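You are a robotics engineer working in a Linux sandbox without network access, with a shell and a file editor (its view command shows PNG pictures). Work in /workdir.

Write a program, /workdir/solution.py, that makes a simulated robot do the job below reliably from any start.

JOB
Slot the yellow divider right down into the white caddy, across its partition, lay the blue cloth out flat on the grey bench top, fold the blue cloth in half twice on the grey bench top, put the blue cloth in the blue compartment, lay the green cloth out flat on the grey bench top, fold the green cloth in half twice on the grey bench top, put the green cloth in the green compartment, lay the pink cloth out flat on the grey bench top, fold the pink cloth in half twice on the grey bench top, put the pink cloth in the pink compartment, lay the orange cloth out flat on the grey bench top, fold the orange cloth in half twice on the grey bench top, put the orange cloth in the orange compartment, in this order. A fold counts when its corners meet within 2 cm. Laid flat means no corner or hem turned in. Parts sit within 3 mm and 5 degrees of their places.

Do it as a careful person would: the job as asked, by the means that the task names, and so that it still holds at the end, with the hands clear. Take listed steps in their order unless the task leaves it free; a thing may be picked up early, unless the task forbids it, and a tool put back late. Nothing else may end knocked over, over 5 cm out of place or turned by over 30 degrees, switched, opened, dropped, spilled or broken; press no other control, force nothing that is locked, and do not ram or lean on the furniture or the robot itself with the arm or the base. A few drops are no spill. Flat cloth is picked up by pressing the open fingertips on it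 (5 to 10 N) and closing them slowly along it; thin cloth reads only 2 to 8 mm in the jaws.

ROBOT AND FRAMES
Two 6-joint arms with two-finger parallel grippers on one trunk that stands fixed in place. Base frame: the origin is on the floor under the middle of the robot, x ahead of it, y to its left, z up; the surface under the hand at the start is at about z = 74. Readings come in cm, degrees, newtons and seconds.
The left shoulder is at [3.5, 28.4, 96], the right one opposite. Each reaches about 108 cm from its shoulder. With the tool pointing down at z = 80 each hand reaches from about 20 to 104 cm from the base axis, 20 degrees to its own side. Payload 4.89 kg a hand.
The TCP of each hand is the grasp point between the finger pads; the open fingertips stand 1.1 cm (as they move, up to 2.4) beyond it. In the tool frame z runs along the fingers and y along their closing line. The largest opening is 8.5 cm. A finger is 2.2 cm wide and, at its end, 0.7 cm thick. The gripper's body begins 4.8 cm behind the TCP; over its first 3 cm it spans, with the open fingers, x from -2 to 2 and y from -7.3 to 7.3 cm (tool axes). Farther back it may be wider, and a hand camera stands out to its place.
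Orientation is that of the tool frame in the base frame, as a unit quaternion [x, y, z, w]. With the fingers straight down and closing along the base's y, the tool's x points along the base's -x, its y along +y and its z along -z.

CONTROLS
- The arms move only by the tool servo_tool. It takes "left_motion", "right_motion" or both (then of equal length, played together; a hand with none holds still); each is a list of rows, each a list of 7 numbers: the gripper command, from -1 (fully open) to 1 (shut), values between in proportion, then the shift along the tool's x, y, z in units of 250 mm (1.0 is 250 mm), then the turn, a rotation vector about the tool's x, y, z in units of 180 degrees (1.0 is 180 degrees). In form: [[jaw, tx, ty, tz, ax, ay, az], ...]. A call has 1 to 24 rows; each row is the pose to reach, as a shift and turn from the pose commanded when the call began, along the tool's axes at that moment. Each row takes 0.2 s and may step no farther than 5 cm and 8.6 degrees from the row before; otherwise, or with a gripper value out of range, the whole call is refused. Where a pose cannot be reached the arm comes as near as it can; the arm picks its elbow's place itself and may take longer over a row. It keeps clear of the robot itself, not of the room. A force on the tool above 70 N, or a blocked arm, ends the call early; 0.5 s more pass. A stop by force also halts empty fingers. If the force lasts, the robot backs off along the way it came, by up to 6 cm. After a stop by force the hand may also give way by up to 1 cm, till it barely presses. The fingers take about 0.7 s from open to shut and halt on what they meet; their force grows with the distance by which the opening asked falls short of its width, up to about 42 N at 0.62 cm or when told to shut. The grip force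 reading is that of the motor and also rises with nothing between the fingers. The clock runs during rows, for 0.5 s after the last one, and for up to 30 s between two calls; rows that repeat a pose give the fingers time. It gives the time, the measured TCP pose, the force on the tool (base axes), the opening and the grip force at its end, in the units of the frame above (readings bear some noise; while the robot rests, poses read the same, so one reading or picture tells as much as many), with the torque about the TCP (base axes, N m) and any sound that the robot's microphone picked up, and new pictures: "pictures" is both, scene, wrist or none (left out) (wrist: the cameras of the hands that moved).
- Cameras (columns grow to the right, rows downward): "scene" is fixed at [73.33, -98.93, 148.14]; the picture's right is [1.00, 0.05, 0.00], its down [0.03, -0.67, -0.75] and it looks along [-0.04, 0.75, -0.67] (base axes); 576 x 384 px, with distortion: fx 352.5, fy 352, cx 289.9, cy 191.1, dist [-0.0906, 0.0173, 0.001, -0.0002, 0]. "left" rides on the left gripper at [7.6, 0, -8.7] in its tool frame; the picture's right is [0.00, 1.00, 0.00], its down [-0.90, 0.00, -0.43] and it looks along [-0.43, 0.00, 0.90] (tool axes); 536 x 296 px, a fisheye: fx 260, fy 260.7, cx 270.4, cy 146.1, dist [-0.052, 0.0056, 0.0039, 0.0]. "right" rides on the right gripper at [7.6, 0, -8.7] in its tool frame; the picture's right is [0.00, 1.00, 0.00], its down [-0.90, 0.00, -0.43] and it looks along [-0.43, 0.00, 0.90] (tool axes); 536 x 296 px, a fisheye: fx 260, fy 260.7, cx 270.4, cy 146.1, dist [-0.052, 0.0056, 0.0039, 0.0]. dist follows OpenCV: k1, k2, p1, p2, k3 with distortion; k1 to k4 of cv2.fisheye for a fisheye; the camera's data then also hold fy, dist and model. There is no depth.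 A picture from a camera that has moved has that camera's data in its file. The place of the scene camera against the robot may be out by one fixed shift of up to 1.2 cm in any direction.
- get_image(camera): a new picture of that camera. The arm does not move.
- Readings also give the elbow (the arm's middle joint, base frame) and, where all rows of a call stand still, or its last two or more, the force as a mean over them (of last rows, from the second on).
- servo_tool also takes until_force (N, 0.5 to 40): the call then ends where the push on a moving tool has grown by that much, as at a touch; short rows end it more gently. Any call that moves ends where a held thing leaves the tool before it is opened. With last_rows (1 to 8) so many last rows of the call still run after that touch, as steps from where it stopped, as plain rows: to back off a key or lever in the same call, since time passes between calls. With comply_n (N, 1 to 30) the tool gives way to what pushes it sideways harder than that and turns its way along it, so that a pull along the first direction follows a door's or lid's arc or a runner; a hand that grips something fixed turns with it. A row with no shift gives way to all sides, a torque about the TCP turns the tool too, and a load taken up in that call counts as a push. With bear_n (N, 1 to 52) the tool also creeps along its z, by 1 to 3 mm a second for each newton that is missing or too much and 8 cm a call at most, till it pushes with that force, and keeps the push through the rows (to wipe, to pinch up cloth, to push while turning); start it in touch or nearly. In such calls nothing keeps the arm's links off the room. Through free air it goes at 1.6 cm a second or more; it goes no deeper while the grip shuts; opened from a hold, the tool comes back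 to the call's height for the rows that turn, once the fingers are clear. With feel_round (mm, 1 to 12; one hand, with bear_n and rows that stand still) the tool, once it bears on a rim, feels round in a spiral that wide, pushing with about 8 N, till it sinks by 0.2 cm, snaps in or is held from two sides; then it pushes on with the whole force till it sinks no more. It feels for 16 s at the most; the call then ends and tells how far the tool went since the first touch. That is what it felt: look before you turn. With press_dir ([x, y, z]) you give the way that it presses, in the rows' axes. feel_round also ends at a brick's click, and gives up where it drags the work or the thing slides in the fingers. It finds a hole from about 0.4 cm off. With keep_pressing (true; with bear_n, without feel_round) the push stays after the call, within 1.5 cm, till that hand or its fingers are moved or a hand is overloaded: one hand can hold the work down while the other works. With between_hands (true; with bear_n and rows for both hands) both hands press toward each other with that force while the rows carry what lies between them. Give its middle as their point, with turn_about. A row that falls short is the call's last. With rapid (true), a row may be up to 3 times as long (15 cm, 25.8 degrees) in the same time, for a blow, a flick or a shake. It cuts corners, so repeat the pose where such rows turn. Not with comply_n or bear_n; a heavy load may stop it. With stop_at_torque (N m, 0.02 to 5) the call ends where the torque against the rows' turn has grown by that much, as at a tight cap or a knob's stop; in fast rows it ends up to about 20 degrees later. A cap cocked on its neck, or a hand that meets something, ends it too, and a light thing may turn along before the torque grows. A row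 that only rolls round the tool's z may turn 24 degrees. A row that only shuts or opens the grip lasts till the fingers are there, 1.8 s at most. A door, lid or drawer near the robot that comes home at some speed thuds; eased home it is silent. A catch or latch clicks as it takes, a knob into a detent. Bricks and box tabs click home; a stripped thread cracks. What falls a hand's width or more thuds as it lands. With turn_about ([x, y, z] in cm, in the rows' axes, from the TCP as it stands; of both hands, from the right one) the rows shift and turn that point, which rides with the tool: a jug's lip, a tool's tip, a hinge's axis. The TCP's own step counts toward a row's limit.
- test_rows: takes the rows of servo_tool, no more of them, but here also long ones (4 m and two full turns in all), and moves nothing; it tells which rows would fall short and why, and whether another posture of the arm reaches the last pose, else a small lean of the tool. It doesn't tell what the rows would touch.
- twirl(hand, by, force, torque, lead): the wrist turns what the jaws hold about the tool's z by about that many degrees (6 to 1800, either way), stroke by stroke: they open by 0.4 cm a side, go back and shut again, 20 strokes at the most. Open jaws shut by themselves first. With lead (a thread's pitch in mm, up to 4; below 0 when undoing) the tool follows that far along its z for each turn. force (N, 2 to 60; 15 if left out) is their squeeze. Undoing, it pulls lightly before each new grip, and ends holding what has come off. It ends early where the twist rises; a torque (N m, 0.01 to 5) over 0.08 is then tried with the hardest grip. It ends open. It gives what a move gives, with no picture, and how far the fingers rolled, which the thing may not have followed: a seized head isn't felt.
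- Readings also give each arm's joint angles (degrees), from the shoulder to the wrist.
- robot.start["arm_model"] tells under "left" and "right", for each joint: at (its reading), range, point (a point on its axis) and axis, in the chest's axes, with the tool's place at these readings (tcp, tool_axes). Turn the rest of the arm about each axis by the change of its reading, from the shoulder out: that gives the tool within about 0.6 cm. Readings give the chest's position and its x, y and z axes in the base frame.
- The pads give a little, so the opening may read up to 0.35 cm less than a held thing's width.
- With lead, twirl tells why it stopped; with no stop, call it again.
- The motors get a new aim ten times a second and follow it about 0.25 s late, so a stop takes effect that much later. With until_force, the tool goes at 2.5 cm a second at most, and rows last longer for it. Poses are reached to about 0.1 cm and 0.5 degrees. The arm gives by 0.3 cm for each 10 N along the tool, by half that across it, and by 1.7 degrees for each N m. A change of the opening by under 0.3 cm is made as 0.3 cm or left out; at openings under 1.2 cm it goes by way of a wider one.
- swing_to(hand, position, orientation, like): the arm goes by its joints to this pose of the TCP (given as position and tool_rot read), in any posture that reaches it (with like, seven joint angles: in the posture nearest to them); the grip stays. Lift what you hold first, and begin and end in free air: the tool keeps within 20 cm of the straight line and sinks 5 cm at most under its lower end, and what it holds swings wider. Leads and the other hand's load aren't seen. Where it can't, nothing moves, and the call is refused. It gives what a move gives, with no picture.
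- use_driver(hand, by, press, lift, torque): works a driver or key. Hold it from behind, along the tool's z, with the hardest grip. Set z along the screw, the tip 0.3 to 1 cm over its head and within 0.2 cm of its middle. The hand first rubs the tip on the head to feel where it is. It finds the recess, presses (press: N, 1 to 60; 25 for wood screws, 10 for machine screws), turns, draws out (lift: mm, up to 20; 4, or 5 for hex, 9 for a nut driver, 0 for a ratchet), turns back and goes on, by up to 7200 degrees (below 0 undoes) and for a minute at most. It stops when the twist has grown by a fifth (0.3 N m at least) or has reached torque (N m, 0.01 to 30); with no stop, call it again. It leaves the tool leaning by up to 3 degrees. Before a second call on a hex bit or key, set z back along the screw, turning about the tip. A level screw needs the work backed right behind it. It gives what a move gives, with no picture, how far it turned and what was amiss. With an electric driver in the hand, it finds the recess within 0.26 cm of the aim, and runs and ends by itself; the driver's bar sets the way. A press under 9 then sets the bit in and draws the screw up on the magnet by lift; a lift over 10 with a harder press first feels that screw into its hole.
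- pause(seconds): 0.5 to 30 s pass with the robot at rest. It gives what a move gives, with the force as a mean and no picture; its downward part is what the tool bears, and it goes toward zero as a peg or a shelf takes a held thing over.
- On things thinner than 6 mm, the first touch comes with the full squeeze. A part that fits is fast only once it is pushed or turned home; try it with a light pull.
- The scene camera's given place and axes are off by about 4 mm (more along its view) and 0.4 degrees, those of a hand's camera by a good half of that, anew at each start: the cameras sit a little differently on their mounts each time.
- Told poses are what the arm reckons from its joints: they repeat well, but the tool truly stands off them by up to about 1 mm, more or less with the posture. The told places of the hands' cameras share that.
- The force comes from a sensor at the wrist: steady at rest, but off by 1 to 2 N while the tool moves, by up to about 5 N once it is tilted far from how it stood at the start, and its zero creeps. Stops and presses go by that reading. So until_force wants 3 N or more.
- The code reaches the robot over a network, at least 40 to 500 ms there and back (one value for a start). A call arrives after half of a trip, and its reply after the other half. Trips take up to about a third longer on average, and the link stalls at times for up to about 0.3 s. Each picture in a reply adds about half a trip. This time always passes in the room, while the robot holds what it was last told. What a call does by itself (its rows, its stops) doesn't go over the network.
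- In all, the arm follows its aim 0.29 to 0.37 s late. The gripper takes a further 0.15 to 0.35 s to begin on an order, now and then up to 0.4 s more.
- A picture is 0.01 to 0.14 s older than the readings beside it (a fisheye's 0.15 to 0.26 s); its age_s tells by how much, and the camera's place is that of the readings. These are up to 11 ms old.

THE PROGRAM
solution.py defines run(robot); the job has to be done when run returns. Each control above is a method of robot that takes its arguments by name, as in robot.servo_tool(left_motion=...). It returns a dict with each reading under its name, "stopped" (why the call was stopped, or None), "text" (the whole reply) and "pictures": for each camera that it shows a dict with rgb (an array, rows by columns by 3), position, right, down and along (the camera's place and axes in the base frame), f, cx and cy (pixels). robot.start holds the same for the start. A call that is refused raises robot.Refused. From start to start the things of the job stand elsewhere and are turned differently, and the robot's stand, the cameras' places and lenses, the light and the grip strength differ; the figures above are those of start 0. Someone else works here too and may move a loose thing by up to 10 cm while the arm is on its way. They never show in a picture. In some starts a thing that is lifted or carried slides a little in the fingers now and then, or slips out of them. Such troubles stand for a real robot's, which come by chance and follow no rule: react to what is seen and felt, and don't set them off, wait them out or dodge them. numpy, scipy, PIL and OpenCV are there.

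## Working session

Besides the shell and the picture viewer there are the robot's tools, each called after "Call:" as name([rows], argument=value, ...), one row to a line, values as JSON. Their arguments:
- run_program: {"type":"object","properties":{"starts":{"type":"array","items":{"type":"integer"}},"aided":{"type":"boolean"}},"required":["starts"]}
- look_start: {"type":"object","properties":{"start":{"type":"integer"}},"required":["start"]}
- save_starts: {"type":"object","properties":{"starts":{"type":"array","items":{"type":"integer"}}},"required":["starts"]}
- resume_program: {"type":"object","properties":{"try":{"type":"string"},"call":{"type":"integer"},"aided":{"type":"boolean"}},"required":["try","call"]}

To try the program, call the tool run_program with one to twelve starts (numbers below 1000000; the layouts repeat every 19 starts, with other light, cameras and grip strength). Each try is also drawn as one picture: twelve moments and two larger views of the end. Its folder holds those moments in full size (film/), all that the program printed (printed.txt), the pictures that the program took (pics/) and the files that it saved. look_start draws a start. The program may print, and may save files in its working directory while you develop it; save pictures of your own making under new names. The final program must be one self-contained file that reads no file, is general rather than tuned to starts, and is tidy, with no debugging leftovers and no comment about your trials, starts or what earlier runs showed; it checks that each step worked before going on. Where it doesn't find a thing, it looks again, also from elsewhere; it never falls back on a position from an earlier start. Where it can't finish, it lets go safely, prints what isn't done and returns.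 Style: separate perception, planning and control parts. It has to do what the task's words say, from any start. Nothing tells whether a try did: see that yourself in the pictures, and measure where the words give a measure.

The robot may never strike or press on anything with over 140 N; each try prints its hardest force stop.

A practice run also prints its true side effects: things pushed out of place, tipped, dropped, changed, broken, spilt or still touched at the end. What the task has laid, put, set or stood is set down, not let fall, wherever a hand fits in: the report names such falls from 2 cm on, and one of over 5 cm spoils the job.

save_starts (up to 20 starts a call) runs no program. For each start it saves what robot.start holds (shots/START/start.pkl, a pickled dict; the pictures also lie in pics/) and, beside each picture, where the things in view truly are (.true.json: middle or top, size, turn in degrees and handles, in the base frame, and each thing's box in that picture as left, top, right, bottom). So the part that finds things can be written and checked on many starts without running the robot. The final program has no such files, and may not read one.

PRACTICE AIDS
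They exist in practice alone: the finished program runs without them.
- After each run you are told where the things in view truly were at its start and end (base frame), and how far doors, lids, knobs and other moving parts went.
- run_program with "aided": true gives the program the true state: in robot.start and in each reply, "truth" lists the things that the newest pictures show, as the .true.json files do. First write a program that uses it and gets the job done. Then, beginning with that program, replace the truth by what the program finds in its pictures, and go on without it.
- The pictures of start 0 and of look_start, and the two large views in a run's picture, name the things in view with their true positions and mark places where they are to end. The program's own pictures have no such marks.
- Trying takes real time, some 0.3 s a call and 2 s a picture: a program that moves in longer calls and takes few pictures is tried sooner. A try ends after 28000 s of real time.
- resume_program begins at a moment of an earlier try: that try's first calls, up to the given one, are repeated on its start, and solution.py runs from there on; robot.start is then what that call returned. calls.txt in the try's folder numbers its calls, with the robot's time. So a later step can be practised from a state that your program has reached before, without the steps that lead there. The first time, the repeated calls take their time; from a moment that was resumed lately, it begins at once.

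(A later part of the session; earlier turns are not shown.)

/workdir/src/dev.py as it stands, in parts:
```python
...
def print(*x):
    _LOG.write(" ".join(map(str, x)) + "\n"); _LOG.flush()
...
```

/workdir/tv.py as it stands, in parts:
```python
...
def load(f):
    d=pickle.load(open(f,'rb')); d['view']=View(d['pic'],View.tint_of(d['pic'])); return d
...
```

```bash
cd /workdir && cat src/ex.py src/e9.py src/e5.py
```

```text
Z = 74.0; NAMES = ["blue cloth"]; S = 25.6
def touching(xy, z, yaw, opening, lean=0.0, roll=0.0):
    pose = Pose(at_height(xy, z), yaw, lean, opening, roll)
    lift = 1.1 * abs(pose.axes[2, 0]) + 0.7 * abs(pose.axes[2, 1])
    return pose.but(position=pose.position - FINGERTIP * pose.axes[:, 2] + [0, 0, lift])
def corners(): return np.array(TRUTH[NAMES[0]]["own_corners"])[:, :2]
def squeeze(arms, hands, to, rows, shift=None, **kw):
    paths = {}
    for h in hands:
        now = arms.pose(h); sh = np.zeros(2) if shift is None else shift[h]
        ws = list(np.linspace(now.opening, 1.4, rows)) + [to, to] if to < 1 else list(np.linspace(1.4, to, rows)) + [to]
        lag = [now.opening] + ws[:-1]
        paths[h] = [now.at(now.xy + sh * (l - now.opening) / (to - now.opening)).but(opening=w) for w, l in zip(ws, lag)]
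    arms.play(paths, **kw)

def go(arms, goals, **kw):
    st = arms.move(goals, **kw)
    if st and "left the tool" in st and all(arms.opening[h] > 1 for h in goals): print("STOP ignored"); st = arms.move({h: g[-1:] if isinstance(g, list) else g for h, g in goals.items()}, **kw)
    if st: raise Trouble(st)
def chain(arms, path, **kw): go(arms, {h: [p[h] for p in path] for h in path[0]}, **kw)
def pinch(arms, poses, press=7, rows=5, to=0.0):
    go(arms, {h: [p.raised(8), p.raised(0.7), p.raised(0.2), p.raised(-0.05)] for h, p in poses.items()})
    squeeze(arms, list(poses), to, rows, None, bear_n=press)
    go(arms, {h: [arms.pose(h).raised(z) for z in (0.25, 0.3, 0.35, 0.5, 3)] for h in poses}, pictures="wrist"); print("PINCH", [arms.width(h) for h in poses])
def dist():
    c = np.array(TRUTH[NAMES[0]]["own_corners"]); print("DIST", [round(float(norm(c[i, :2] - c[j, :2])), 1) for i, j in ((0, 1), (1, 2), (2, 3), (3, 0), (0, 2), (1, 3))], c[:, 2] - Z, TRUTH[NAMES[0]]["lies_open"], round(TRUTH[NAMES[0]]["top_z"] - Z, 1))
def survey(arms, reach, xy, hh=38):
    l, r = (arms.pose(h).raised(5) for h in HANDS)
    go(arms, {"left": [l, viewpoint(xy + [0, 0], Z + hh, -90)], "right": [r, r.at(xy + [0, -28], Z + 20).but(roll=0, lean=0)]}, hold=1); arms.look("left"); dist()
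def lay(arms, W, d, span, v, free):
    def both(s, hh, r=0.0, op=0.0, sp=span): return {h: touching((W[0] + d * (s - 13), W[1] + SIDE[h] * sp / 2), Z + hh, -90 * SIDE[h], op, 0, r * d * SIDE[h]) for h in HANDS}
    chain(arms, [{h: arms.pose(h).raised(12) for h in HANDS}, both(-3, free + 3, sp=span - 2), both(-3, free + 2)], step=4)
    path = [both(3, free - 2.5)]
    if v == "E1":
        chain(arms, path + [both(free - 0.5, 2.5, -40), both(free, 0.3, -40)], step=3); squeeze(arms, HANDS, 1.5, 1)
        chain(arms, [both(free + 4, 1, -40, 1.5), both(free + 4, 4, -20, 1.5), both(free - 3, 4, 0, 1.5), both(free - 3, 0.45, 0, 1.5)], step=3)
        chain(arms, [both(free + 6, 0.45, 0, 1.5)], step=1.2)
    if v == "E3":
        chain(arms, path + [both(free - 0.7, 2.5), both(free, 1.0)], step=3); squeeze(arms, HANDS, 5.0, 3, {h: np.array([-1.5 * d, 0]) for h in HANDS}, pictures="wrist")
        chain(arms, [both(free - 1.5, 0.1, 0, 5), both(free + 7.5, 0.1, 0, 5)], step=1.2)
    if v == "C":
        chain(arms, path + [both(free + 3, 2.5), both(free + 1.5, 0.6), both(free, 0.25)], step=3, pictures="wrist")
        squeeze(arms, HANDS, 6.0, 7, {h: np.array([3.5 * d, 0]) for h in HANDS}, bear_n=4)
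def first_lay(arms, reach, W, v):
    c = corners(); a = 2.6 if v == "C" else 1.9
    if NAMES[0] == "blue cloth": spec, d, lean = {"right": (c[2], -5, 72), "left": (c[3], -135, 135)}, -1, 10
    else: spec, d, lean = {"right": (c[2], 170, 88), "left": (c[3], -82, 13)}, 1, 0
    pinch(arms, {h: touching(p + 2.1 * direction(x) + a * direction(y), Z, x, 3.2, lean) for h, (p, x, y) in spec.items()})
    lay(arms, W, -d if v == "C" else d, 20.3, v, S - a - 1.6); print("VAR lay", v); go(arms, {h: arms.pose(h).raised(5) for h in HANDS}, pictures="scene"); dist()

def iron(arms, reach, W, mode):
    c = corners(); o = np.argsort(c[:, 0]); m = c.mean(0)
    for pair in (c[o[:2]], c[o[2:]]):
        pair = dict(zip(HANDS, pair[np.argsort(-pair[:, 1])]))
        def at(s, hh): return {h: touching(p + s * unit(m - p), Z + hh, wrap(heading(m - p), 180, -90 * SIDE[h]), 0.0) for h, p in pair.items()}
        chain(arms, [at(4.5, 5), at(4.5, 0.6), at(4.0, 0.5), at(2.5, 0.5), at(1.0, 0.5), at(0.8, 0.5), at(0.8, -0.15)], hold=mode)
        chain(arms, [at(0.8, 5)])
    print("VAR iron", mode); survey(arms, reach, W)
def drape(arms, pts, yaws, d, w, roll, lean=0, drag=8, length=12.8, rel=0.6, thick=0.0, **kw):
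    hands = list(pts)
    pinch(arms, {h: touching(pts[h], Z + thick, yaws[h], w, lean) for h in hands}, **kw)
    def at(s, hh, r=0.0, op=0.0):
        out = {}
        for h in hands:
            p = touching(pts[h] + s * d, Z + hh, yaws[h], op, lean); tip = p.position + FINGERTIP * p.axes[:, 2]
            R = Rotation.from_rotvec(r * at_height(leftward(d), 0), degrees=True).as_matrix() @ p.axes
            y, pi, ro = Rotation.from_matrix(R @ np.diag([-1., 1, -1])).as_euler("ZYX", degrees=True)
            out[h] = Pose(tip - FINGERTIP * R[:, 2], wrap(y, about=yaws[h]), -pi, op, ro)
        return out
    free = length - w / 2; t = -length / 2
    chain(arms, [at(0, 8), at(t / 2 - 1, free + 1.5), at(t - drag, free + 1.5), at(t - drag + 3, free - 1.5), at(t, free - 3.5)], step=2.5, pictures="wrist")
    chain(arms, [at(t + free - 1, 3, roll), at(t + free + 0.7, rel + roll / 40, roll)], step=2.5, pictures="wrist")
    squeeze(arms, hands, 2.4, 1)
    chain(arms, [at(t + free + 1 + roll / 12, 4.5 - roll / 25, roll, 2.4)], step=2, pictures="wrist")
    return t + free + 0.7
def fold1(arms, reach, W):
    c = corners(); o = np.argsort(-c[:, 1]); a, b = c[o[:2]].mean(0), c[o[2:]].mean(0); u = unit(b - a)
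    drape(arms, {"left": a + 2 * u, "right": b - 2 * u}, {"left": heading(u), "right": heading(-u)}, leftward(u), 3.4, 35, drag=5, rel=0.7)
    print("VAR fold1"); survey(arms, reach, W)
    c = corners(); a, b = c[o[:2]].mean(0), c[o[2:]].mean(0); u = unit(b - a)
    return (a + b) / 2, u, leftward(u)
def one(arms, reach, W, colour, hold, nh, w, roll, carry, cw):
    NAMES[0] = colour + " cloth"; h = "right"
    first_lay(arms, reach, W, "E1"); iron(arms, reach, W, hold)
    m, u, f = fold1(arms, reach, W); yaw = heading(f); p = m + 6.2 * f
    if nh == 1:
        go(arms, {"left": reach.rest("left", Z)}); pts, yaws = {h: p}, {h: yaw}
    else:
        pts, yaws = {"left": p + 4 * f, "right": p - 4 * f}, {"left": yaw - 180, "right": yaw}
    end = drape(arms, pts, yaws, u, w, roll, lean=15 * (nh - 1), rel=0.9, thick=0.3 - 0.014 * w * w, rows=int(w * 1.4))
    print("VAR fold2", nh, w, roll); survey(arms, reach, W, 28)
    go(arms, {"left": reach.rest("left", Z)})
    goal = np.array(TRUTH[colour + " compartment"]["top"][:2]); F = Z + 0.4
    if carry == "R":
        def g(s, hh, op): return touching(p + s * u, Z + hh + op / 2 * np.sin(np.radians(cw)), yaw, op, 0, cw)
        go(arms, {h: [g(end + 3, 8, 4), g(end + 3, 0.15, 4), g(end + 2, 0.15, 4), g(end + 0.7, 0.15, 4)]}, pictures="wrist")
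        go(arms, {h: [g(end + 0.3, 0.15, 3), g(end, 0.15, 2), g(end, 0.4, 1.4), g(end, 0.8, 0)]}, hold=2, pictures="wrist"); free = 12.8 - w / 2
        d = np.array([1.0 if colour == "blue" else -1.0, 0]); y2 = heading(leftward(d))
        def at(s, hh): return {h: touching(goal + s * d, F + hh, y2, 0.0)}
        chain(arms, [{h: touching(p - 2 * u, Z + 12, yaw, 0)}, {h: touching(p - 2 * u, Z + 19, yaw, 0)}], step=2.5, pictures="both"); print("PINCH", arms.width(h)); dist()
        chain(arms, [at(-12, 19), at(-12, free + 1.5), at(free - 8, 4), at(free - 6, 1.2)], step=2.5, pictures="wrist")
        squeeze(arms, [h], 2.4, 1)
    else:
        q = np.array(TRUTH[NAMES[0]]["centre"][:2]); off = {"P": 2.5, "C": 0.5, "X": 0}[carry]
        pinch(arms, {h: touching(q + off * u, Z + 0.7 - 0.014 * cw * cw, yaw + (0 if carry == "X" else 90), cw)}, 7, int(cw * 1.4))
        def at(hh): return {h: touching(goal + [0, -off], F + hh, 90, 0)}
        chain(arms, [{h: arms.pose(h).raised(10)}], step=2.5, pictures="both"); print("PINCH", arms.width(h)); dist()
        chain(arms, [at(13), at(1.0)], step=2.5, pictures="wrist"); squeeze(arms, [h], cw + 0.5, 8, bear_n=4)
    go(arms, {h: [arms.pose(h).raised(8), viewpoint(goal, Z + 28)]}, hold=1); arms.look(h); print("VAR carry", carry, cw); dist()
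def run(robot):
    robot = Spy(robot); arms = Arms(robot); reach = Reach(robot.start); s = which(robot)
    plan = {0: [(0, 2, 6, 0, "R", 30), (5, 1, 6.5, 45, "C", 6)], 3: [(5, 2, 7, 45, "C", 7), (0, 2, 5, 10, "R", 35)],
            2: [(0, 1, 7, 45, "C", 5), (5, 2, 6, 45, "X", 6)], 4: [(5, 2, 5, 45, "P", 6), (0, 1, 4, 0, "R", 30)],
            5: [(0, 1, 5.5, 0, "R", 30), (5, 2, 4, 45, "C", 8)], 1: [(5, 2, 6, 45, "X", 7), (0, 2, 7, 20, "R", 40)]}[s]
    W = np.array(TRUTH["grey bench top"]["top"][:2]) + [-10, 15.5]
    for colour, args in zip(("blue", "orange"), plan):
        try: one(arms, reach, W, colour, *args)
        except Trouble as t: print("VAR TROUBLE", t); return

def run(robot):
    robot = Spy(robot); arms = Arms(robot); reach = Reach(robot.start); z = 74.0
    views = {c: arms.view_of(c, p) for c, p in robot.start["pictures"].items()}
    found = [spot_caddy(views[c], z) for c in ("right", "scene", "left")]; print(found)
    caddy = next(f for f in found if f)
    h = "right"; vs = []
    c = caddy.position[:2]
    for off, hh, yaw in (((0, 0), 42, 0), ((0, 3), 30, -90), ((0, 0), 20, 0), ((0, 4), 30, 90)):
        arms.go({h: reach.drawn_in(h, viewpoint(c + off, z + hh, yaw, -18)), "left": reach.rest("left", z)}, hold=1); vs.append(arms.look(h))
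    caddy = spot_caddy(vs[0], z); print(caddy)
    caddy, err = measure_caddy(vs, caddy, True); arms.mount_error[h] = err; print("CADDY", caddy, err); show("white cloth caddy")
    div = spot_divider(vs[0], z + 5.8); print(div)
    dv = []
    for off, yaw in (((0, 10), -90), ((0, -10), 90))[::-1]:
        arms.go({h: viewpoint(div.position[:2] + off, z + 24, yaw, 12)}, hold=1); dv.append(arms.look(h))
    for v in (dv[:1], dv[1:], vs, dv): print("DIV", measure_divider(v, div))
    div = measure_divider(dv, div); show("yellow divider")
    g = Pose(div.position + [0, 0, 2.4], wrap(div.yaw, 180), 0, 3.0)
    arms.go({h: [g.raised(10), g.raised(4)]}); arms.look(h)
    arms.settle(h, g); p0 = arms.pose(h)
    arms.grip([h], 0.0, rows=4); print(p0, arms.pose(h), arms.reply["right_ft_torque"])
    g = g.but(opening=0.0)
    arms.go({h: g.raised(4.6)}, step=1.5); arms.look(h); show("yellow divider")
    over = g.at(caddy.position[:2]).raised(4.6).but(yaw=wrap(caddy.yaw, 180))
    arms.go({h: over}, step=3); v = arms.look(h); show("yellow divider")
    try:
        c2, _ = measure_caddy([v], caddy); print("CLOSE", c2)
    except Trouble as t: print(t); c2 = caddy
    over = over.at(c2.position[:2]).raised(-0.7)
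    arms.settle(h, over); print(arms.pose(h)); arms.look(h); show("yellow divider")
    st = arms.move({h: over.at(z=g.position[2] - 0.5)}, step=0.3, until_force=5); print("RESULT", g.position[2] - arms.pose(h).position[2], arms.reply["right_ft_torque"]); arms.look(h); show("yellow divider")
    if arms.pose(h).position[2] > g.position[2]:
        arms.grip([h], 0.0, rows=2, bear_n=12, feel_round=3); print("FELT", g.position[2] - arms.pose(h).position[2], arms.reply["right_ft_torque"]); arms.look(h); show("yellow divider")
    arms.grip([h], 0.0, rows=6, bear_n=20); print("PUSHED", g.position[2] - arms.pose(h).position[2])
    arms.grip([h], 3.0); arms.go({h: arms.pose(h).raised(10)}); arms.look(h); show("yellow divider"); show("white cloth caddy")
    arms.go({"right": reach.drawn_in("right", viewpoint((58, -22), z + 50)), "left": reach.drawn_in("left", viewpoint((58, 22), z + 50))}); arms.look("left"); arms.look("right")
    for cl, h in (("blue", "left"), ("green", "left"), ("pink", "left"), ("orange", "right")):
        arms.go({h: reach.drawn_in(h, viewpoint(TRUTH[cl + " cloth"]["centre"][:2], z + 36)), OTHER[h]: reach.rest(OTHER[h], z)}); arms.look(h)
```

```bash
cd /workdir && ls runs | tail -20 && ls runs/010_start0 | head -40 && cat tv.py sheet.py mont.py && ls shots/0 shots/0/pics && python3 sheet.py 010 6 | head -150
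```

```text
007_start4
007_start5
008_start0
008_start1
008_start10
008_start2
008_start4
008_start5
009_start0
009_start2
009_start3
009_start4
009_start5
009_start6
010_start0
010_start1
010_start2
010_start3
010_start4
010_start5
calls.txt
film
film.png
log.txt
pics
printed.txt
solution.py
v0015.pkl
v0024.pkl
v0033.pkl
v0042.pkl
import sys,pickle,glob,numpy as np,cv2
from lib import *
from mont import mont
def load(f):
    d=pickle.load(open(f,'rb')); d['view']=View(d['pic'],View.tint_of(d['pic'])); return d
def draw(top,sc=1):
    im=np.clip(top.rgb[::-1,::-1,::-1]*190,0,255).astype(np.uint8).copy()
    im=cv2.resize(im,None,fx=sc,fy=sc,interpolation=cv2.INTER_CUBIC); n=top.rgb.shape[0]
    px=lambda p:(int((n-1-(p[1]-top.origin[1])/top.cell)*sc),int((n-1-(p[0]-top.origin[0])/top.cell)*sc))
    return im,px
def tile(f,cl,half=20,cell=0.125,z=74.5):
    d=load(f); t=d['truth'][cl+' cloth']
    top=TopView(d['view'],z,t['centre'],half,cell); im,px=draw(top)
    for k,c in enumerate(t['own_corners']):
        cv2.circle(im,px(c),3,(0,255,255),1); cv2.putText(im,f"{k}:{c[2]-74:.1f}",px(c),0,0.4,(0,255,255),1)
    cv2.putText(im,f[5:-4],(2,10),0,0.4,(255,255,255),1)
    return im
import sys
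from tv import *
run=sys.argv[1]; n=int(sys.argv[2]); T=[]
ds=sorted(glob.glob(f'runs/{run}_start*'))
for d in ds:
    print('==',d[5:],end='')
    for l in open(d+'/log.txt'):
        if l.startswith(('VAR','DIST','PINCH','STOP')): print(l.strip().replace('VAR','\n').replace(', ',' '),end=' ')
    print()
    fs=sorted(glob.glob(d+'/v*.pkl'))
    for k in range(2*n): T.append(tile(fs[k],'blue' if k<n else 'orange',half=16 if k%n<2 else 11,cell=0.11 if k%n<2 else 0.11*11/16,z=74.2 if k%n<2 else 75) if k<len(fs) else np.zeros((9,9,3),np.uint8))
mont(T,'v/a.png',2*n,0.68)
import sys,cv2,numpy as np,os
def mont(fs,out,cols=2,sc=1.5):
    ims=[]
    for f in fs:
        im=cv2.imread(f) if isinstance(f,str) else f
        im=cv2.resize(im,None,fx=sc,fy=sc,interpolation=cv2.INTER_CUBIC if sc>1 else cv2.INTER_AREA)
        if isinstance(f,str): cv2.putText(im,os.path.basename(f)[:-4],(3,14),0,0.5,(0,255,255),1)
        ims.append(im)
    H=max(i.shape[0] for i in ims);W=max(i.shape[1] for i in ims)
    rows=(len(ims)+cols-1)//cols
    M=np.zeros((rows*H,cols*W,3),np.uint8)
    for k,i in enumerate(ims): M[k//cols*H:k//cols*H+i.shape[0],k%cols*W:k%cols*W+i.shape[1]]=i
    cv2.imwrite(out,M)
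if __name__=='__main__':
    mont(sys.argv[4:],sys.argv[1],int(sys.argv[2]),float(sys.argv[3]))
shots/0:
pics
start.pkl

shots/0/pics:
000_left.json
000_left.png
000_left.true.json
000_right.json
000_right.png
000_right.true.json
000_scene.json
000_scene.png
000_scene.true.json
== 010_start0PINCH [0.16 0.2] 
 lay E1 DIST [25.5 24.9 25.3 25.3 36.2 35.3] [0.3 0.1 0.1 1.2] 0.99 1.2 
 iron 0 DIST [25.6 25.1 25.4 25.5 36.3 35.5] [ 0.3  0.1 -0.1  1.1] 1.0 1.1 PINCH [0.2 0.2] 
 fold1 DIST [25.5 0.4 25.5 0.3 25.7 25.2] [0.1 0.5 0.7 1.3] 0.51 1.4 PINCH [0.44 0.44] 
 fold2 2 6 0 DIST [1.6 1.1 2.3 0.6 2.7 1.3] [0.7 0.6 0.8 2. ] 0.26 2.0 PINCH 0.24 DIST [1.7 0.1 3.9 2.1 1.7 3.8] [6.9 6.7 6.8 8.9] 0.08 20.8 
 carry R 30 DIST [0.6 0.2 1.4 1.3 0.8 1.5] [1.2 1.1 0.8 2.3] 0.26 2.7 PINCH [0.24 0.24] 
 TROUBLE a hand fell short of its goal 
== 010_start1PINCH [0.2 0.23] 
 lay E1 DIST [25.6 25.0 25.2 25.4 36.1 35.5] [0.4 0.1 0.1 1.1] 0.99 1.3 
 iron 5 DIST [25.4 25.0 25.4 25.2 36.1 35.4] [0.4 0.1 0.1 1.3] 0.99 1.4 PINCH [0.2 0.2] 
 fold1 DIST [25.5 0.4 25.3 0.3 25.6 25.2] [0.1 0.5 0.7 1.4] 0.5 1.6 PINCH [0.43 0.55] 
 TROUBLE a hand fell short of its goal 
== 010_start2PINCH [0.2 0.23] 
 lay E1 DIST [25.4 24.9 25.4 25.3 36.1 35.3] [0.4 0.1 0.1 1.2] 0.99 1.3 
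 iron 0 DIST [25.4 25.1 25.6 25.6 36.1 35.7] [0.3 0.1 0.1 1. ] 1.0 1.1 PINCH [0.23 0.23] 
 fold1 DIST [25.5 0.5 25.4 0.3 25.7 25.2] [0.1 0.5 0.8 1.3] 0.51 1.4 PINCH [0.35] 
 fold2 1 7 45 DIST [2.5 0.4 1.9 1.4 2.9 1.6] [0.1 0.7 0.6 2. ] 0.28 2.0 PINCH [0.51] PINCH 0.51 DIST [1.9 0.3 2.3 3.5 2.2 2.3] [10.9  8.6  7.8 12.7] 0.12 15.4 
 carry C 5 DIST [2.2 2.1 3.5 1.1 3.8 1.5] [0.5 0.5 0.5 2.2] 0.25 2.5 PINCH [0.23 0.23] 
 lay E1 DIST [25.6 24.5 24.6 24.5 36.1 34.0] [0.1 0.1 0.1 6.1] 0.97 6.1 
 iron 5 DIST [25.6 24.8 25.7 25.5 36.3 35.6] [0.1 0.1 0.1 1. ] 1.0 1.1 PINCH [0.23 0.23] 
 fold1 DIST [25.6 0.6 25.7 0.4 26.0 25.2] [0.2 0.1 0.2 0.1] 0.51 1.2 PINCH [0.51 0.35] 
 TROUBLE a hand fell short of its goal 
== 010_start3PINCH [0.2 0.25] 
 lay E1 DIST [25.5 24.8 25.5 25.2 36.1 35.3] [0.5 0.1 0.1 1.3] 0.99 1.3 
 iron 5 DIST [25.4 25.2 25.7 25.2 36.2 35.6] [0.8 0.1 0.1 1.1] 1.0 1.1 PINCH [0.2 0.25] 
 fold1 DIST [25.4 1.4 25.2 0.3 25.5 25.1] [0.1 1.3 2.4 1.4] 0.51 2.5 PINCH [0.35 0.85] 
 fold2 2 7 45 DIST [1.0 1.1 0.4 1.0 1.3 1.1] [0.2 0.1 0.4 2. ] 0.27 2.2 PINCH [0.65] PINCH 0.65 DIST [0.9 0.6 2.2 1.9 0.8 2.7] [ 9.8 10.4  9.  10.4] 0.11 15.9 
 carry C 7 DIST [1.0 1.9 3.3 1.1 2.9 1.6] [0.6 0.5 0.5 2.4] 0.21 4.9 PINCH [0.25 0.25] 
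 lay E1 DIST [25.6 25.0 25.4 20.5 36.1 31.9] [0.1 0.1 0.3 0.7] 0.92 2.5 
 iron 0 DIST [25.6 25.3 25.3 20.5 36.1 32.2] [0.1 0.1 0.5 0.6] 0.92 2.6 PINCH [0.25 0.25] 
 fold1 DIST [25.4 3.1 25.3 4.0 28.4 22.2] [0.2 0.2 0.6 0.1] 0.55 2.1 PINCH [0.4 0.45] 
 TROUBLE a hand fell short of its goal 
== 010_start4PINCH [0.2 0.24] 
 lay E1 DIST [25.5 24.8 24.7 24.6 36.1 34.3] [0.3 0.1 0.1 6. ] 0.97 6.0 
 iron 5 DIST [25.5 25.0 25.5 25.4 36.2 35.5] [ 0.3  0.1 -0.1  1.2] 0.99 1.3 PINCH [0.24 0.24] 
 fold1 DIST [25.4 0.4 25.5 0.3 25.8 25.1] [0.1 0.5 0.7 1.3] 0.51 1.5 PINCH [0.4 0.96] 
 fold2 2 5 45 DIST [0.7 1.9 0.3 2.7 2.5 2.2] [0.1 0.1 0.4 1.8] 0.28 2.6 PINCH [0.68] PINCH 0.68 DIST [0.6 2.3 2.4 3.0 2.8 3.0] [7.6 7.6 6.5 9.3] 0.12 15.8 
 carry P 6 DIST [2.8 2.2 3.9 2.6 4.2 4.0] [0.5 0.5 0.5 1.2] 0.26 3.1 PINCH [0.24 0.24] 
 lay E1 DIST [25.5 25.0 25.0 25.4 36.3 35.0] [0.1 0.1 0.1 0.9] 0.98 1.2 
 iron 0 DIST [25.6 25.3 25.0 25.6 36.3 35.4] [0.1 0.1 0.1 0.5] 0.99 0.8 PINCH [0.2 0.24] 
 fold1 DIST [25.4 0.6 25.5 0.6 26.0 25.0] [0.2 0.2 0.2 0.1] 0.51 1.0 PINCH [0.24] 
 fold2 1 4 0 DIST [2.6 2.0 0.6 1.8 2.0 2.5] [0.6 0.7 0.8 0.1] 0.26 2.9 PINCH 0.28 DIST [2.5 0.8 1.4 2.4 1.7 1.5] [7.7 8.3 7.8 7.2] 0.09 20.6 
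 carry R 30 DIST [1.6 1.0 1.3 1.1 0.6 2.1] [0.9 0.8 0.5 0.5] 0.26 2.8 
== 010_start5PINCH [0.24 0.24] 
 lay E1 DIST [25.5 24.7 25.4 25.3 36.2 35.1] [0.5 0.1 0.1 1.3] 0.99 1.3 
 iron 0 DIST [25.5 25.0 25.7 25.5 36.3 35.6] [0.4 0.1 0.1 1. ] 1.0 1.1 PINCH [0.24 0.24] 
 fold1 DIST [25.5 0.7 25.6 0.5 26.0 25.0] [0.1 0.7 0.7 1.1] 0.51 1.3 PINCH [0.45] 
 fold2 1 5.5 0 DIST [1.6 0.5 1.0 0.7 1.5 0.9] [0.1 0.3 0.2 1.5] 0.27 2.5 PINCH 0.32 DIST [2.4 1.7 3.4 2.2 1.6 3.0] [7.9 7.9 7.7 8.6] 0.09 20.8 
 carry R 30 DIST [1.4 0.5 0.4 0.7 1.2 0.8] [0.5 0.6 0.6 2. ] 0.27 2.6 PINCH [0.24 0.24] 
 lay E1 DIST [25.5 20.2 24.7 21.2 33.0 32.1] [0.1 0.1 1.  1. ] 0.89 1.3 
 iron 5 DIST [25.7 20.5 25.0 21.4 33.1 32.6] [0.1 0.1 0.9 1. ] 0.9 1.3 PINCH [0.21 0.24] 
 fold1 DIST [25.4 0.4 25.6 2.1 25.8 25.2] [0.3 0.5 0.1 0.1] 0.52 1.3 PINCH [0.77 0.38] 
 TROUBLE a hand fell short of its goal 
```

View /workdir/start0/pics/000_scene.png

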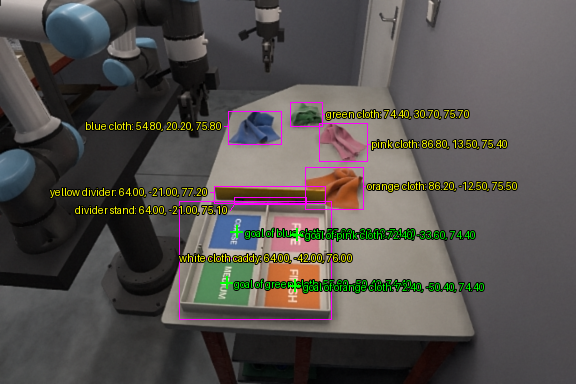

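View /workdir/v/a.png

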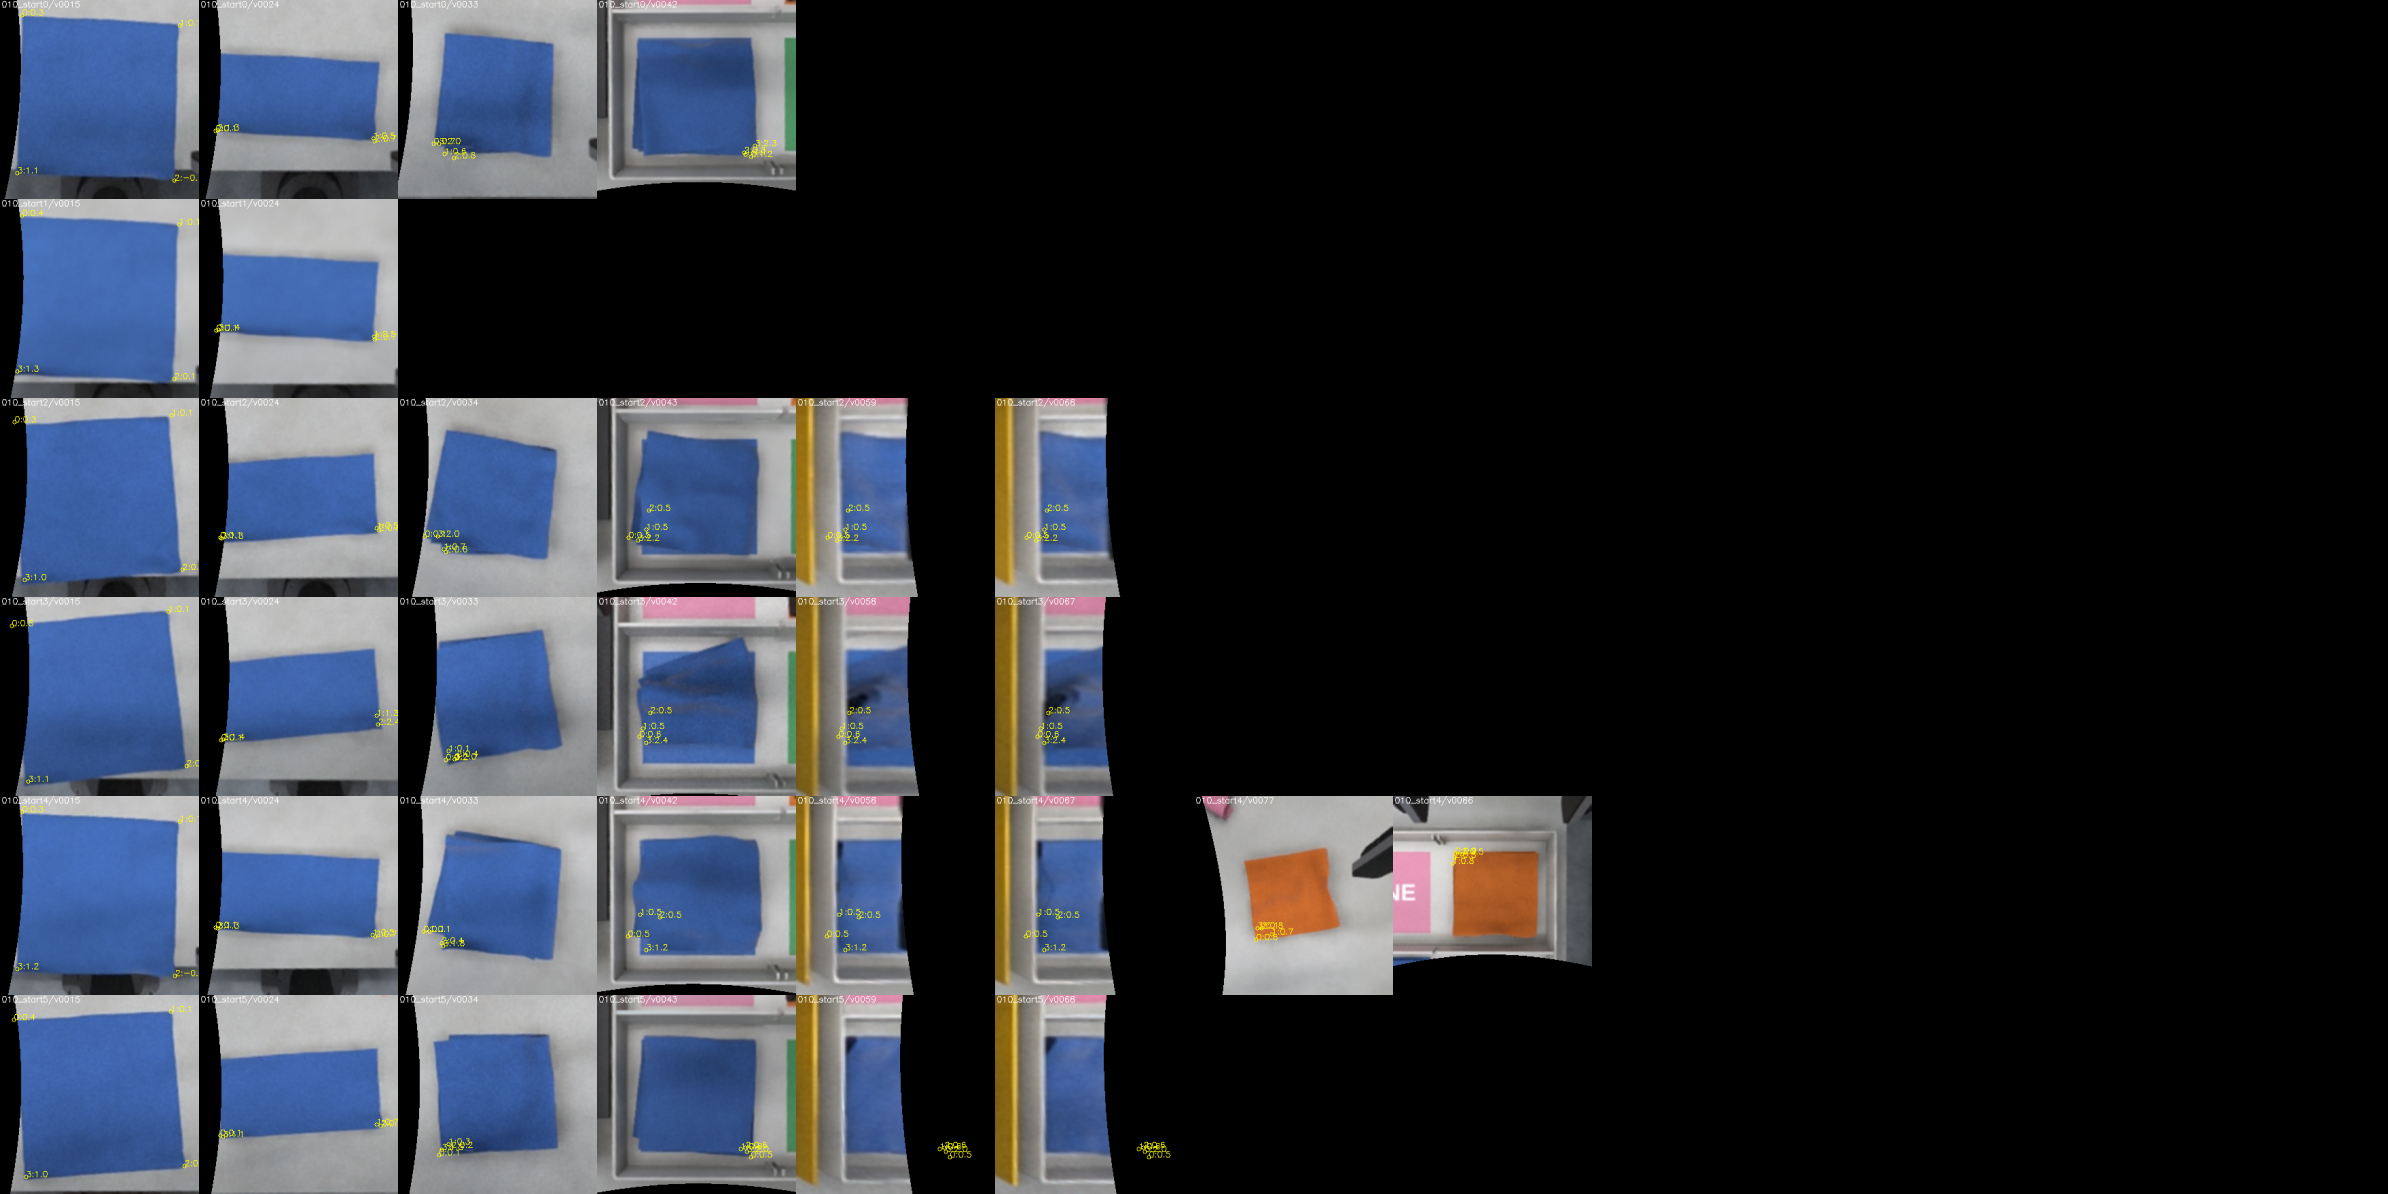

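```bash
cd /workdir && python3 -c "
import json
d=json.load(open('shots/0/pics/000_scene.true.json'))
print(json.dumps(d)[:5000])
"; ls runs/006_start*/ | head -60; cat runs/010_start0/log.txt | cut -c1-200
```

```text
{"time_s": 0.0, "things": [{"name": "yellow divider", "centre": [64.0, -21.0, 77.2], "size": [0.4, 33.0, 5.2], "yaw": -90.0, "tilt": 0, "foot_top_z": [74.6, 79.8], "box": [214, 186, 325, 203]}, {"name": "blue cloth", "centre": [54.8, 20.2, 75.8], "corners": [[45.1, 11.2, 74.3], [59.9, 11.3, 74.7], [61.3, 25.5, 76.9], [52.1, 27.1, 75.4]], "top_z": 79.7, "own_corners": [[59.8, 21.9, 74.1], [52.1, 24.3, 74.1], [45.1, 11.2, 74.3], [65.0, 14.9, 74.1]], "lies_open": 0.36, "box": [228, 111, 281, 144]}, {"name": "grey bench top", "top": [70.0, -12.7, 74.0], "size": [97.0, 54.0], "yaw": -90.0}, {"name": "blue compartment", "top": [55.6, -33.6, 74.4], "size": [16.0, 16.0], "yaw": -90.0}, {"name": "green cloth", "centre": [74.4, 30.7, 75.7], "corners": [[71.7, 40.9, 75.3], [69.3, 24.2, 75.5], [80.9, 27.1, 74.1], [77.4, 41.4, 74.1]], "top_z": 79.4, "own_corners": [[78.0, 31.1, 74.1], [74.8, 24.8, 74.1], [80.7, 28.3, 77.3], [77.4, 41.4, 74.1]], "lies_open": 0.24, "box": [290, 102, 322, 126]}, {"name": "green compartment", "top": [55.6, -50.4, 74.4], "size": [16.0, 16.0], "yaw": -90.0}, {"name": "pink cloth", "centre": [86.8, 13.5, 75.4], "corners": [[79.5, 12.3, 74.3], [87.6, 1.7, 74.5], [97.4, 11.3, 74.5], [82.6, 21.9, 74.1]], "top_z": 79.4, "own_corners": [[82.6, 21.9, 74.1], [83.2, 12.2, 74.1], [92.4, 2.2, 74.1], [97.4, 11.3, 74.5]], "lies_open": 0.29, "box": [319, 123, 367, 161]}, {"name": "pink compartment", "top": [72.4, -33.6, 74.4], "size": [16.0, 16.0], "yaw": -90.0}, {"name": "orange cloth", "centre": [86.2, -12.5, 75.5], "corners": [[76.8, -18.0, 75.2], [91.0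, -22.7, 74.5], [92.8, -9.1, 74.9], [74.4, -9.6, 74.1]], "top_z": 79.0, "own_corners": [[84.2, -3.5, 74.1], [90.4, -11.4, 74.1], [91.0, -22.7, 74.5], [74.4, -9.6, 74.1]], "lies_open": 0.38, "box": [305, 167, 363, 209]}, {"name": "orange compartment", "top": [72.4, -50.4, 74.4], "size": [16.0, 16.0], "yaw": -90.0}, {"name": "white cloth caddy", "centre": [64.0, -42.0, 76.0], "size": [34.0, 34.0, 4.0], "yaw": -90.0, "tilt": 0, "foot_top_z": [74.0, 78.0], "box": [179, 201, 331, 319]}, {"name": "divider stand", "centre": [64.0, -21.0, 75.1], "size": [5.0, 22.0, 2.2], "yaw": -90.0, "tilt": 0, "foot_top_z": [74.0, 76.2], "box": [234, 197, 306, 204]}]}
runs/006_start13/:
calls.txt
film
film.png
log.txt
pics
printed.txt
solution.py
v0002.pkl
v0004.pkl
v0006.pkl
v0008.pkl
v0010.pkl
v0012.pkl
v0014.pkl
v0020.pkl
v0022.pkl
v0026.pkl
v0028.pkl
v0030.pkl
v0034.pkl
v0036.pkl
v0037.pkl
v0039.pkl
v0041.pkl
v0043.pkl
v0045.pkl

runs/006_start17/:
calls.txt
film
film.png
log.txt
pics
printed.txt
solution.py
v0002.pkl
v0004.pkl
v0006.pkl
v0008.pkl
v0010.pkl
v0012.pkl
v0014.pkl
v0020.pkl
v0022.pkl
v0026.pkl
v0028.pkl
v0030.pkl
v0034.pkl
v0036.pkl
v0037.pkl
v0039.pkl
v0041.pkl
v0043.pkl
v0045.pkl

runs/006_start18/:
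calls.txt
film
film.png
  #1 5s t=5.1 one>first_lay>pinch | l [62.51, 15.08, 76.58] F[-0.5, -0.2, 2.4] w3.2 g0.2 | r [47.32, 12.83, 76.58] F[-0.3, 0.6, 3.1] w3.2 g0.3
  #2 38s t=14.9 one>first_lay>pinch>squeeze | l [62.52, 15.09, 76.66] F[-1.36, 0.28, 7.02] w0.48 g3.7 | r [47.37, 12.88, 76.65] F[-0.33, -0.51, 7.02] w0.52 g8.8
  #3 51s t=17.6 one>first_lay>pinch | l [62.53, 15.1, 79.28] F[-0.5, -0.5, -0.3] w0.2 g41.7 | r [47.33, 12.83, 79.39] F[-0.3, 0.5, -0.2] w0.16 g41.6
PINCH [0.16, 0.2]
  #4 64s t=22.2 first_lay>lay>chain | l [76.01, 12.98, 100.53] F[-0.2, -1.7, -0.2] w0.2 g41.8 | r [76.03, -7.27, 100.47] F[0.3, 0.8, 0.1] w0.16 g41.5
  #5 78s t=25.9 first_lay>lay>chain | l [49.31, 13.04, 76.61] F[-0.6, -2.2, -1.0] w0.2 g42.5 | r [49.34, -7.42, 76.62] F[-0.7, 3.6, 1.6] w0.16 g41.9
  #6 83s t=27.7 one>first_lay>lay>squeeze | l [49.31, 13.06, 76.61] F[-0.51, -0.56, -0.08] w1.4 g0.0 | r [49.34, -7.42, 76.59] F[-0.53, 2.47, 1.06] w1.36 g0.0
  #7 91s t=30.7 first_lay>lay>chain | l [53.96, 12.93, 76.75] F[0.0, -0.5, -0.1] w1.4 g0.1 | r [53.92, -7.4, 76.86] F[-0.2, 0.4, -0.2] w1.36 g0.1
  #8 98s t=33.4 first_lay>lay>chain | l [44.87, 12.92, 76.87] F[-0.2, -0.2, -0.6] w1.4 g0.0 | r [44.89, -7.38, 76.84] F[0.4, 0.1, -0.8] w1.36 g0.1
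VAR lay E1
  #9 103s t=34.8 one>first_lay | l [44.85, 12.94, 81.9] F[-0.1, -0.4, -0.1] w1.4 g0.1 | r [44.9, -7.37, 81.86] F[-0.7, 0.5, -0.4] w1.36 g0.1
DIST [25.5, 24.9, 25.3, 25.3, 36.2, 35.3] [0.3 0.1 0.1 1.2] 0.99 1.2
  #10 108s t=38.4 one>iron>chain | l [43.54, 15.51, 76.55] F[0.6, -0.9, 5.1] w0.0 g31.6 | r [42.42, -8.64, 76.5] F[-0.3, -0.4, 7.5] w0.0 g33.7
  #11 111s t=39.8 one>iron>chain | l [43.53, 15.53, 81.06] F[-0.3, -0.7, -0.4] w0.0 g32.0 | r [42.37, -8.65, 81.11] F[-0.4, 0.0, -0.4] w0.0 g33.8
  #12 117s t=44.3 one>iron>chain | l [67.77, 14.9, 76.52] F[-1.1, -0.8, 4.8] w0.0 g31.7 | r [66.19, -9.5, 76.51] F[-0.6, 0.1, 3.3] w0.0 g33.4
  #13 119s t=45.7 one>iron>chain | l [67.69, 14.91, 81.12] F[0.2, -0.5, -0.6] w0.0 g32.0 | r [66.16, -9.4, 81.21] F[-0.4, 0.6, -0.4] w0.0 g33.9
VAR iron 0
  #14 122s t=48.5 one>iron>survey | l [59.95, -2.55, 101.98] F[0.8, -0.1, -0.1] w8.52 g0.1 | r [59.84, -25.16, 93.99] F[-0.4, 0.5, -0.3] w0.0 g33.4
  #15 one>iron>survey>look left
DIST [25.6, 25.1, 25.4, 25.5, 36.3, 35.5] [ 0.3  0.1 -0.1  1.1] 1.0 1.1
  #16 127s t=52.2 fold1>drape>pinch | l [54.93, 14.4, 76.45] F[-0.3, -1.3, 2.6] w3.44 g0.1 | r [53.93, -6.99, 76.42] F[-0.7, -0.8, 4.0] w3.44 g0.2
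  #17 140s t=57.6 one>fold1>drape>pinch>squeeze | l [54.95, 14.39, 76.55] F[-0.29, -0.5, 6.91] w0.2 g42.1 | r [53.91, -7.0, 76.51] F[-1.27, 0.04, 7.15] w0.2 g41.5
  #18 148s t=59.6 fold1>drape>pinch | l [54.91, 14.43, 79.27] F[-0.6, -0.1, -0.3] w0.2 g42.3 | r [53.88, -7.1, 79.25] F[0.0, 1.3, -0.8] w0.2 g41.8
PINCH [0.2, 0.2]
  #19 163s t=63.6 fold1>drape>chain | l [48.61, 14.68, 84.03] F[-0.1, -0.7, -0.2] w0.2 g41.9 | r [47.4, -6.69, 84.06] F[-0.2, -0.1, 0.2] w0.2 g42.3
  #20 181s t=66.4 fold1>drape>chain | l [61.71, 14.05, 77.61] F[-1.1, -0.5, 0.6] w0.2 g41.6 | r [60.48, -7.32, 77.43] F[-1.0, -1.4, -0.1] w0.2 g41.8
  #21 188s t=68.8 one>fold1>drape>squeeze | l [61.7, 14.05, 77.61] F[-1.18, -0.5, 0.7] w2.4 g0.0 | r [60.44, -7.31, 77.44] F[-0.78, -1.16, 0.04] w2.4 g0.2
  #22 194s t=70.3 fold1>drape>chain | l [64.94, 13.9, 79.06] F[-0.6, -0.8, 0.2] w2.4 g0.0 | r [63.76, -7.65, 79.05] F[-0.1, -1.0, 0.2] w2.4 g0.0
VAR fold1
  #23 197s t=73.6 one>fold1>survey | l [60.05, -2.66, 101.84] F[0.5, -0.4, 0.1] w8.48 g0.1 | r [59.94, -25.13, 94.05] F[-0.4, 0.3, -0.2] w2.4 g0.1
  #24 one>fold1>survey>look left
DIST [25.5, 0.4, 25.5, 0.3, 25.7, 25.2] [0.1 0.5 0.7 1.3] 0.51 1.4
  #25 208s t=79.1 one>drape>pinch | l [59.54, 3.44, 76.34] F[-0.2, -0.1, 0.4] w5.88 g0.0 | r [50.24, 4.02, 76.33] F[0.1, 0.6, 1.5] w6.04 g0.1
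  #26 239s t=87.8 one>drape>pinch>squeeze | l [59.57, 3.44, 76.74] F[-0.95, -0.39, 7.92] w0.48 g12.4 | r [50.25, 4.16, 76.77] F[0.26, 1.5, 7.5] w0.6 g18.0
  #27 251s t=89.8 one>drape>pinch | l [59.5, 3.49, 79.38] F[-1.4, -0.6, -0.1] w0.44 g11.7 | r [50.17, 3.97, 79.29] F[1.1, 1.1, 0.2] w0.44 g41.9
PINCH [0.44, 0.44]
  #28 273s t=94.4 one>drape>chain | l [59.81, 9.9, 82.89] F[-0.3, -0.4, 0.6] w0.44 g11.4 | r [50.64, 10.47, 82.91] F[-0.1, 0.8, -0.1] w0.44 g41.4
  #29 286s t=97.0 one>drape>chain | l [59.2, -0.7, 77.61] F[-0.4, -1.3, 3.9] w0.44 g11.8 | r [49.92, 0.02, 77.71] F[1.7, 0.9, 6.3] w0.44 g41.2
  #30 300s t=100.3 one>drape>squeeze | l [59.2, -0.61, 77.47] F[-0.25, -0.64, 1.03] w2.44 g0.0 | r [49.94, -0.08, 77.8] F[0.19, 0.59, 0.82] w2.44 g0.1
  #31 306s t=101.7 one>drape>chain | l [59.21, -0.87, 81.12] F[-0.3, -0.7, -0.7] w2.44 g0.0 | r [49.9, -0.39, 80.79] F[-0.2, 0.6, -0.2] w2.44 g0.2
VAR fold2 2 6 0
  #32 309s t=106.2 one>survey | l [59.94, -2.71, 91.88] F[0.0, -0.9, 0.2] w8.52 g0.1 | r [60.12, -25.22, 93.89] F[-0.2, 0.5, -0.2] w2.44 g0.0
  #33 one>survey>look left
DIST [1.6, 1.1, 2.3, 0.6, 2.7, 1.3] [0.7 0.6 0.8 2. ] 0.26 2.0
  #34 313s t=109.9 one | l [48.04, 42.04, 104.0] F[-0.2, -1.3, -0.3] w8.52 g0.1
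  #35 316s t=112.8 one | r [54.49, -2.24, 77.61] F[-0.3, 0.9, 1.0] w4.0 g0.0
  #36 326s t=116.0 one | r [54.48, -1.51, 77.24] F[-0.11, 1.63, 3.29] w0.24 g42.0
  #37 338s t=119.0 one>chain | r [55.0, 5.75, 95.4] F[-0.2, 0.1, 0.2] w0.24 g42.3
PINCH 0.24
DIST [1.7, 0.1, 3.9, 2.1, 1.7, 3.8] [6.9 6.7 6.8 8.9] 0.08 20.8
  #38 362s t=125.2 one>chain | r [49.46, -33.58, 85.08] F[-0.7, 0.2, 0.2] w0.24 g41.3
  #39 372s t=127.6 one>chain | r [59.51, -33.6, 78.11] F[-0.8, 0.3, 3.9] w0.24 g41.4
  #40 378s t=129.8 one>squeeze | r [59.53, -33.58, 77.98] F[-0.41, 0.12, 1.14] w2.44 g0.0
  #41 383s t=133.9 one | r [61.0, -33.66, 91.88] F[-0.8, -0.2, -0.2] w8.52 g0.1
  #42 one>look right
VAR carry R 30
DIST [0.6, 0.2, 1.4, 1.3, 0.8, 1.5] [1.2 1.1 0.8 2.3] 0.26 2.7
  #43 390s t=141.0 one>first_lay>pinch | l [76.5, -11.23, 76.61] F[0.0, 0.0, -0.1] w3.12 g0.2 | r [89.07, -20.45, 76.68] F[-0.3, 0.3, 0.3] w3.2 g0.1
  #44 393s t=142.4 one>first_lay>pinch | l [76.5, -11.23, 76.45] F[0.0, -0.8, 1.0] w3.12 g0.1 | r [89.0, -20.46, 76.46] F[-0.8, -0.4, 2.2] w3.2 g0.2
  #45 414s t=151.2 one>first_lay>pinch>squeeze | l [76.57, -11.31, 76.53] F[0.19, -0.29, 6.88] w0.4 g5.4 | r [89.02, -20.4, 76.51] F[-0.9, -0.1, 6.98] w0.24 g41.4
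  #46 422s t=153.9 one>first_lay>pinch | l [76.53, -11.27, 79.07] F[0.1, -0.7, -0.6] w0.24 g41.5 | r [88.98, -20.47, 79.14] F[-0.4, 0.4, 0.0] w0.24 g41.9
PINCH [0.24, 0.24]
  #47 439s t=158.7 first_lay>lay>chain | l [43.95, 12.85, 100.45] F[-0.2, -1.0, -0.4] w0.24 g41.5 | r [43.99, -7.33, 100.54] F[-0.3, -0.2, 0.3] w0.2 g42.2
  #48 451s t=162.4 first_lay>lay>chain | l [70.6, 13.03, 76.68] F[-0.1, -0.7, 0.6] w0.24 g42.0 | r [70.58, -7.33, 76.53] F[-0.6, -0.8, 0.5] w0.2 g41.6
  #49 456s t=164.2 one>first_lay>lay>squeeze | l [70.63, 13.03, 76.67] F[-0.41, -0.72, 1.16] w1.44 g0.0 | r [70.57, -7.32, 76.51] F[-0.6, -1.08, 1.65] w1.4 g0.1
  #50 459s t=165.6 first_lay>lay>chain | l [74.61, 12.93, 77.26] F[-1.3, -1.1, 0.2] w1.44 g0.1 | r [73.86, -7.45, 77.09] F[-1.0, -1.1, 0.0] w1.4 g0.2
VAR TROUBLE a hand fell short of its goal
```

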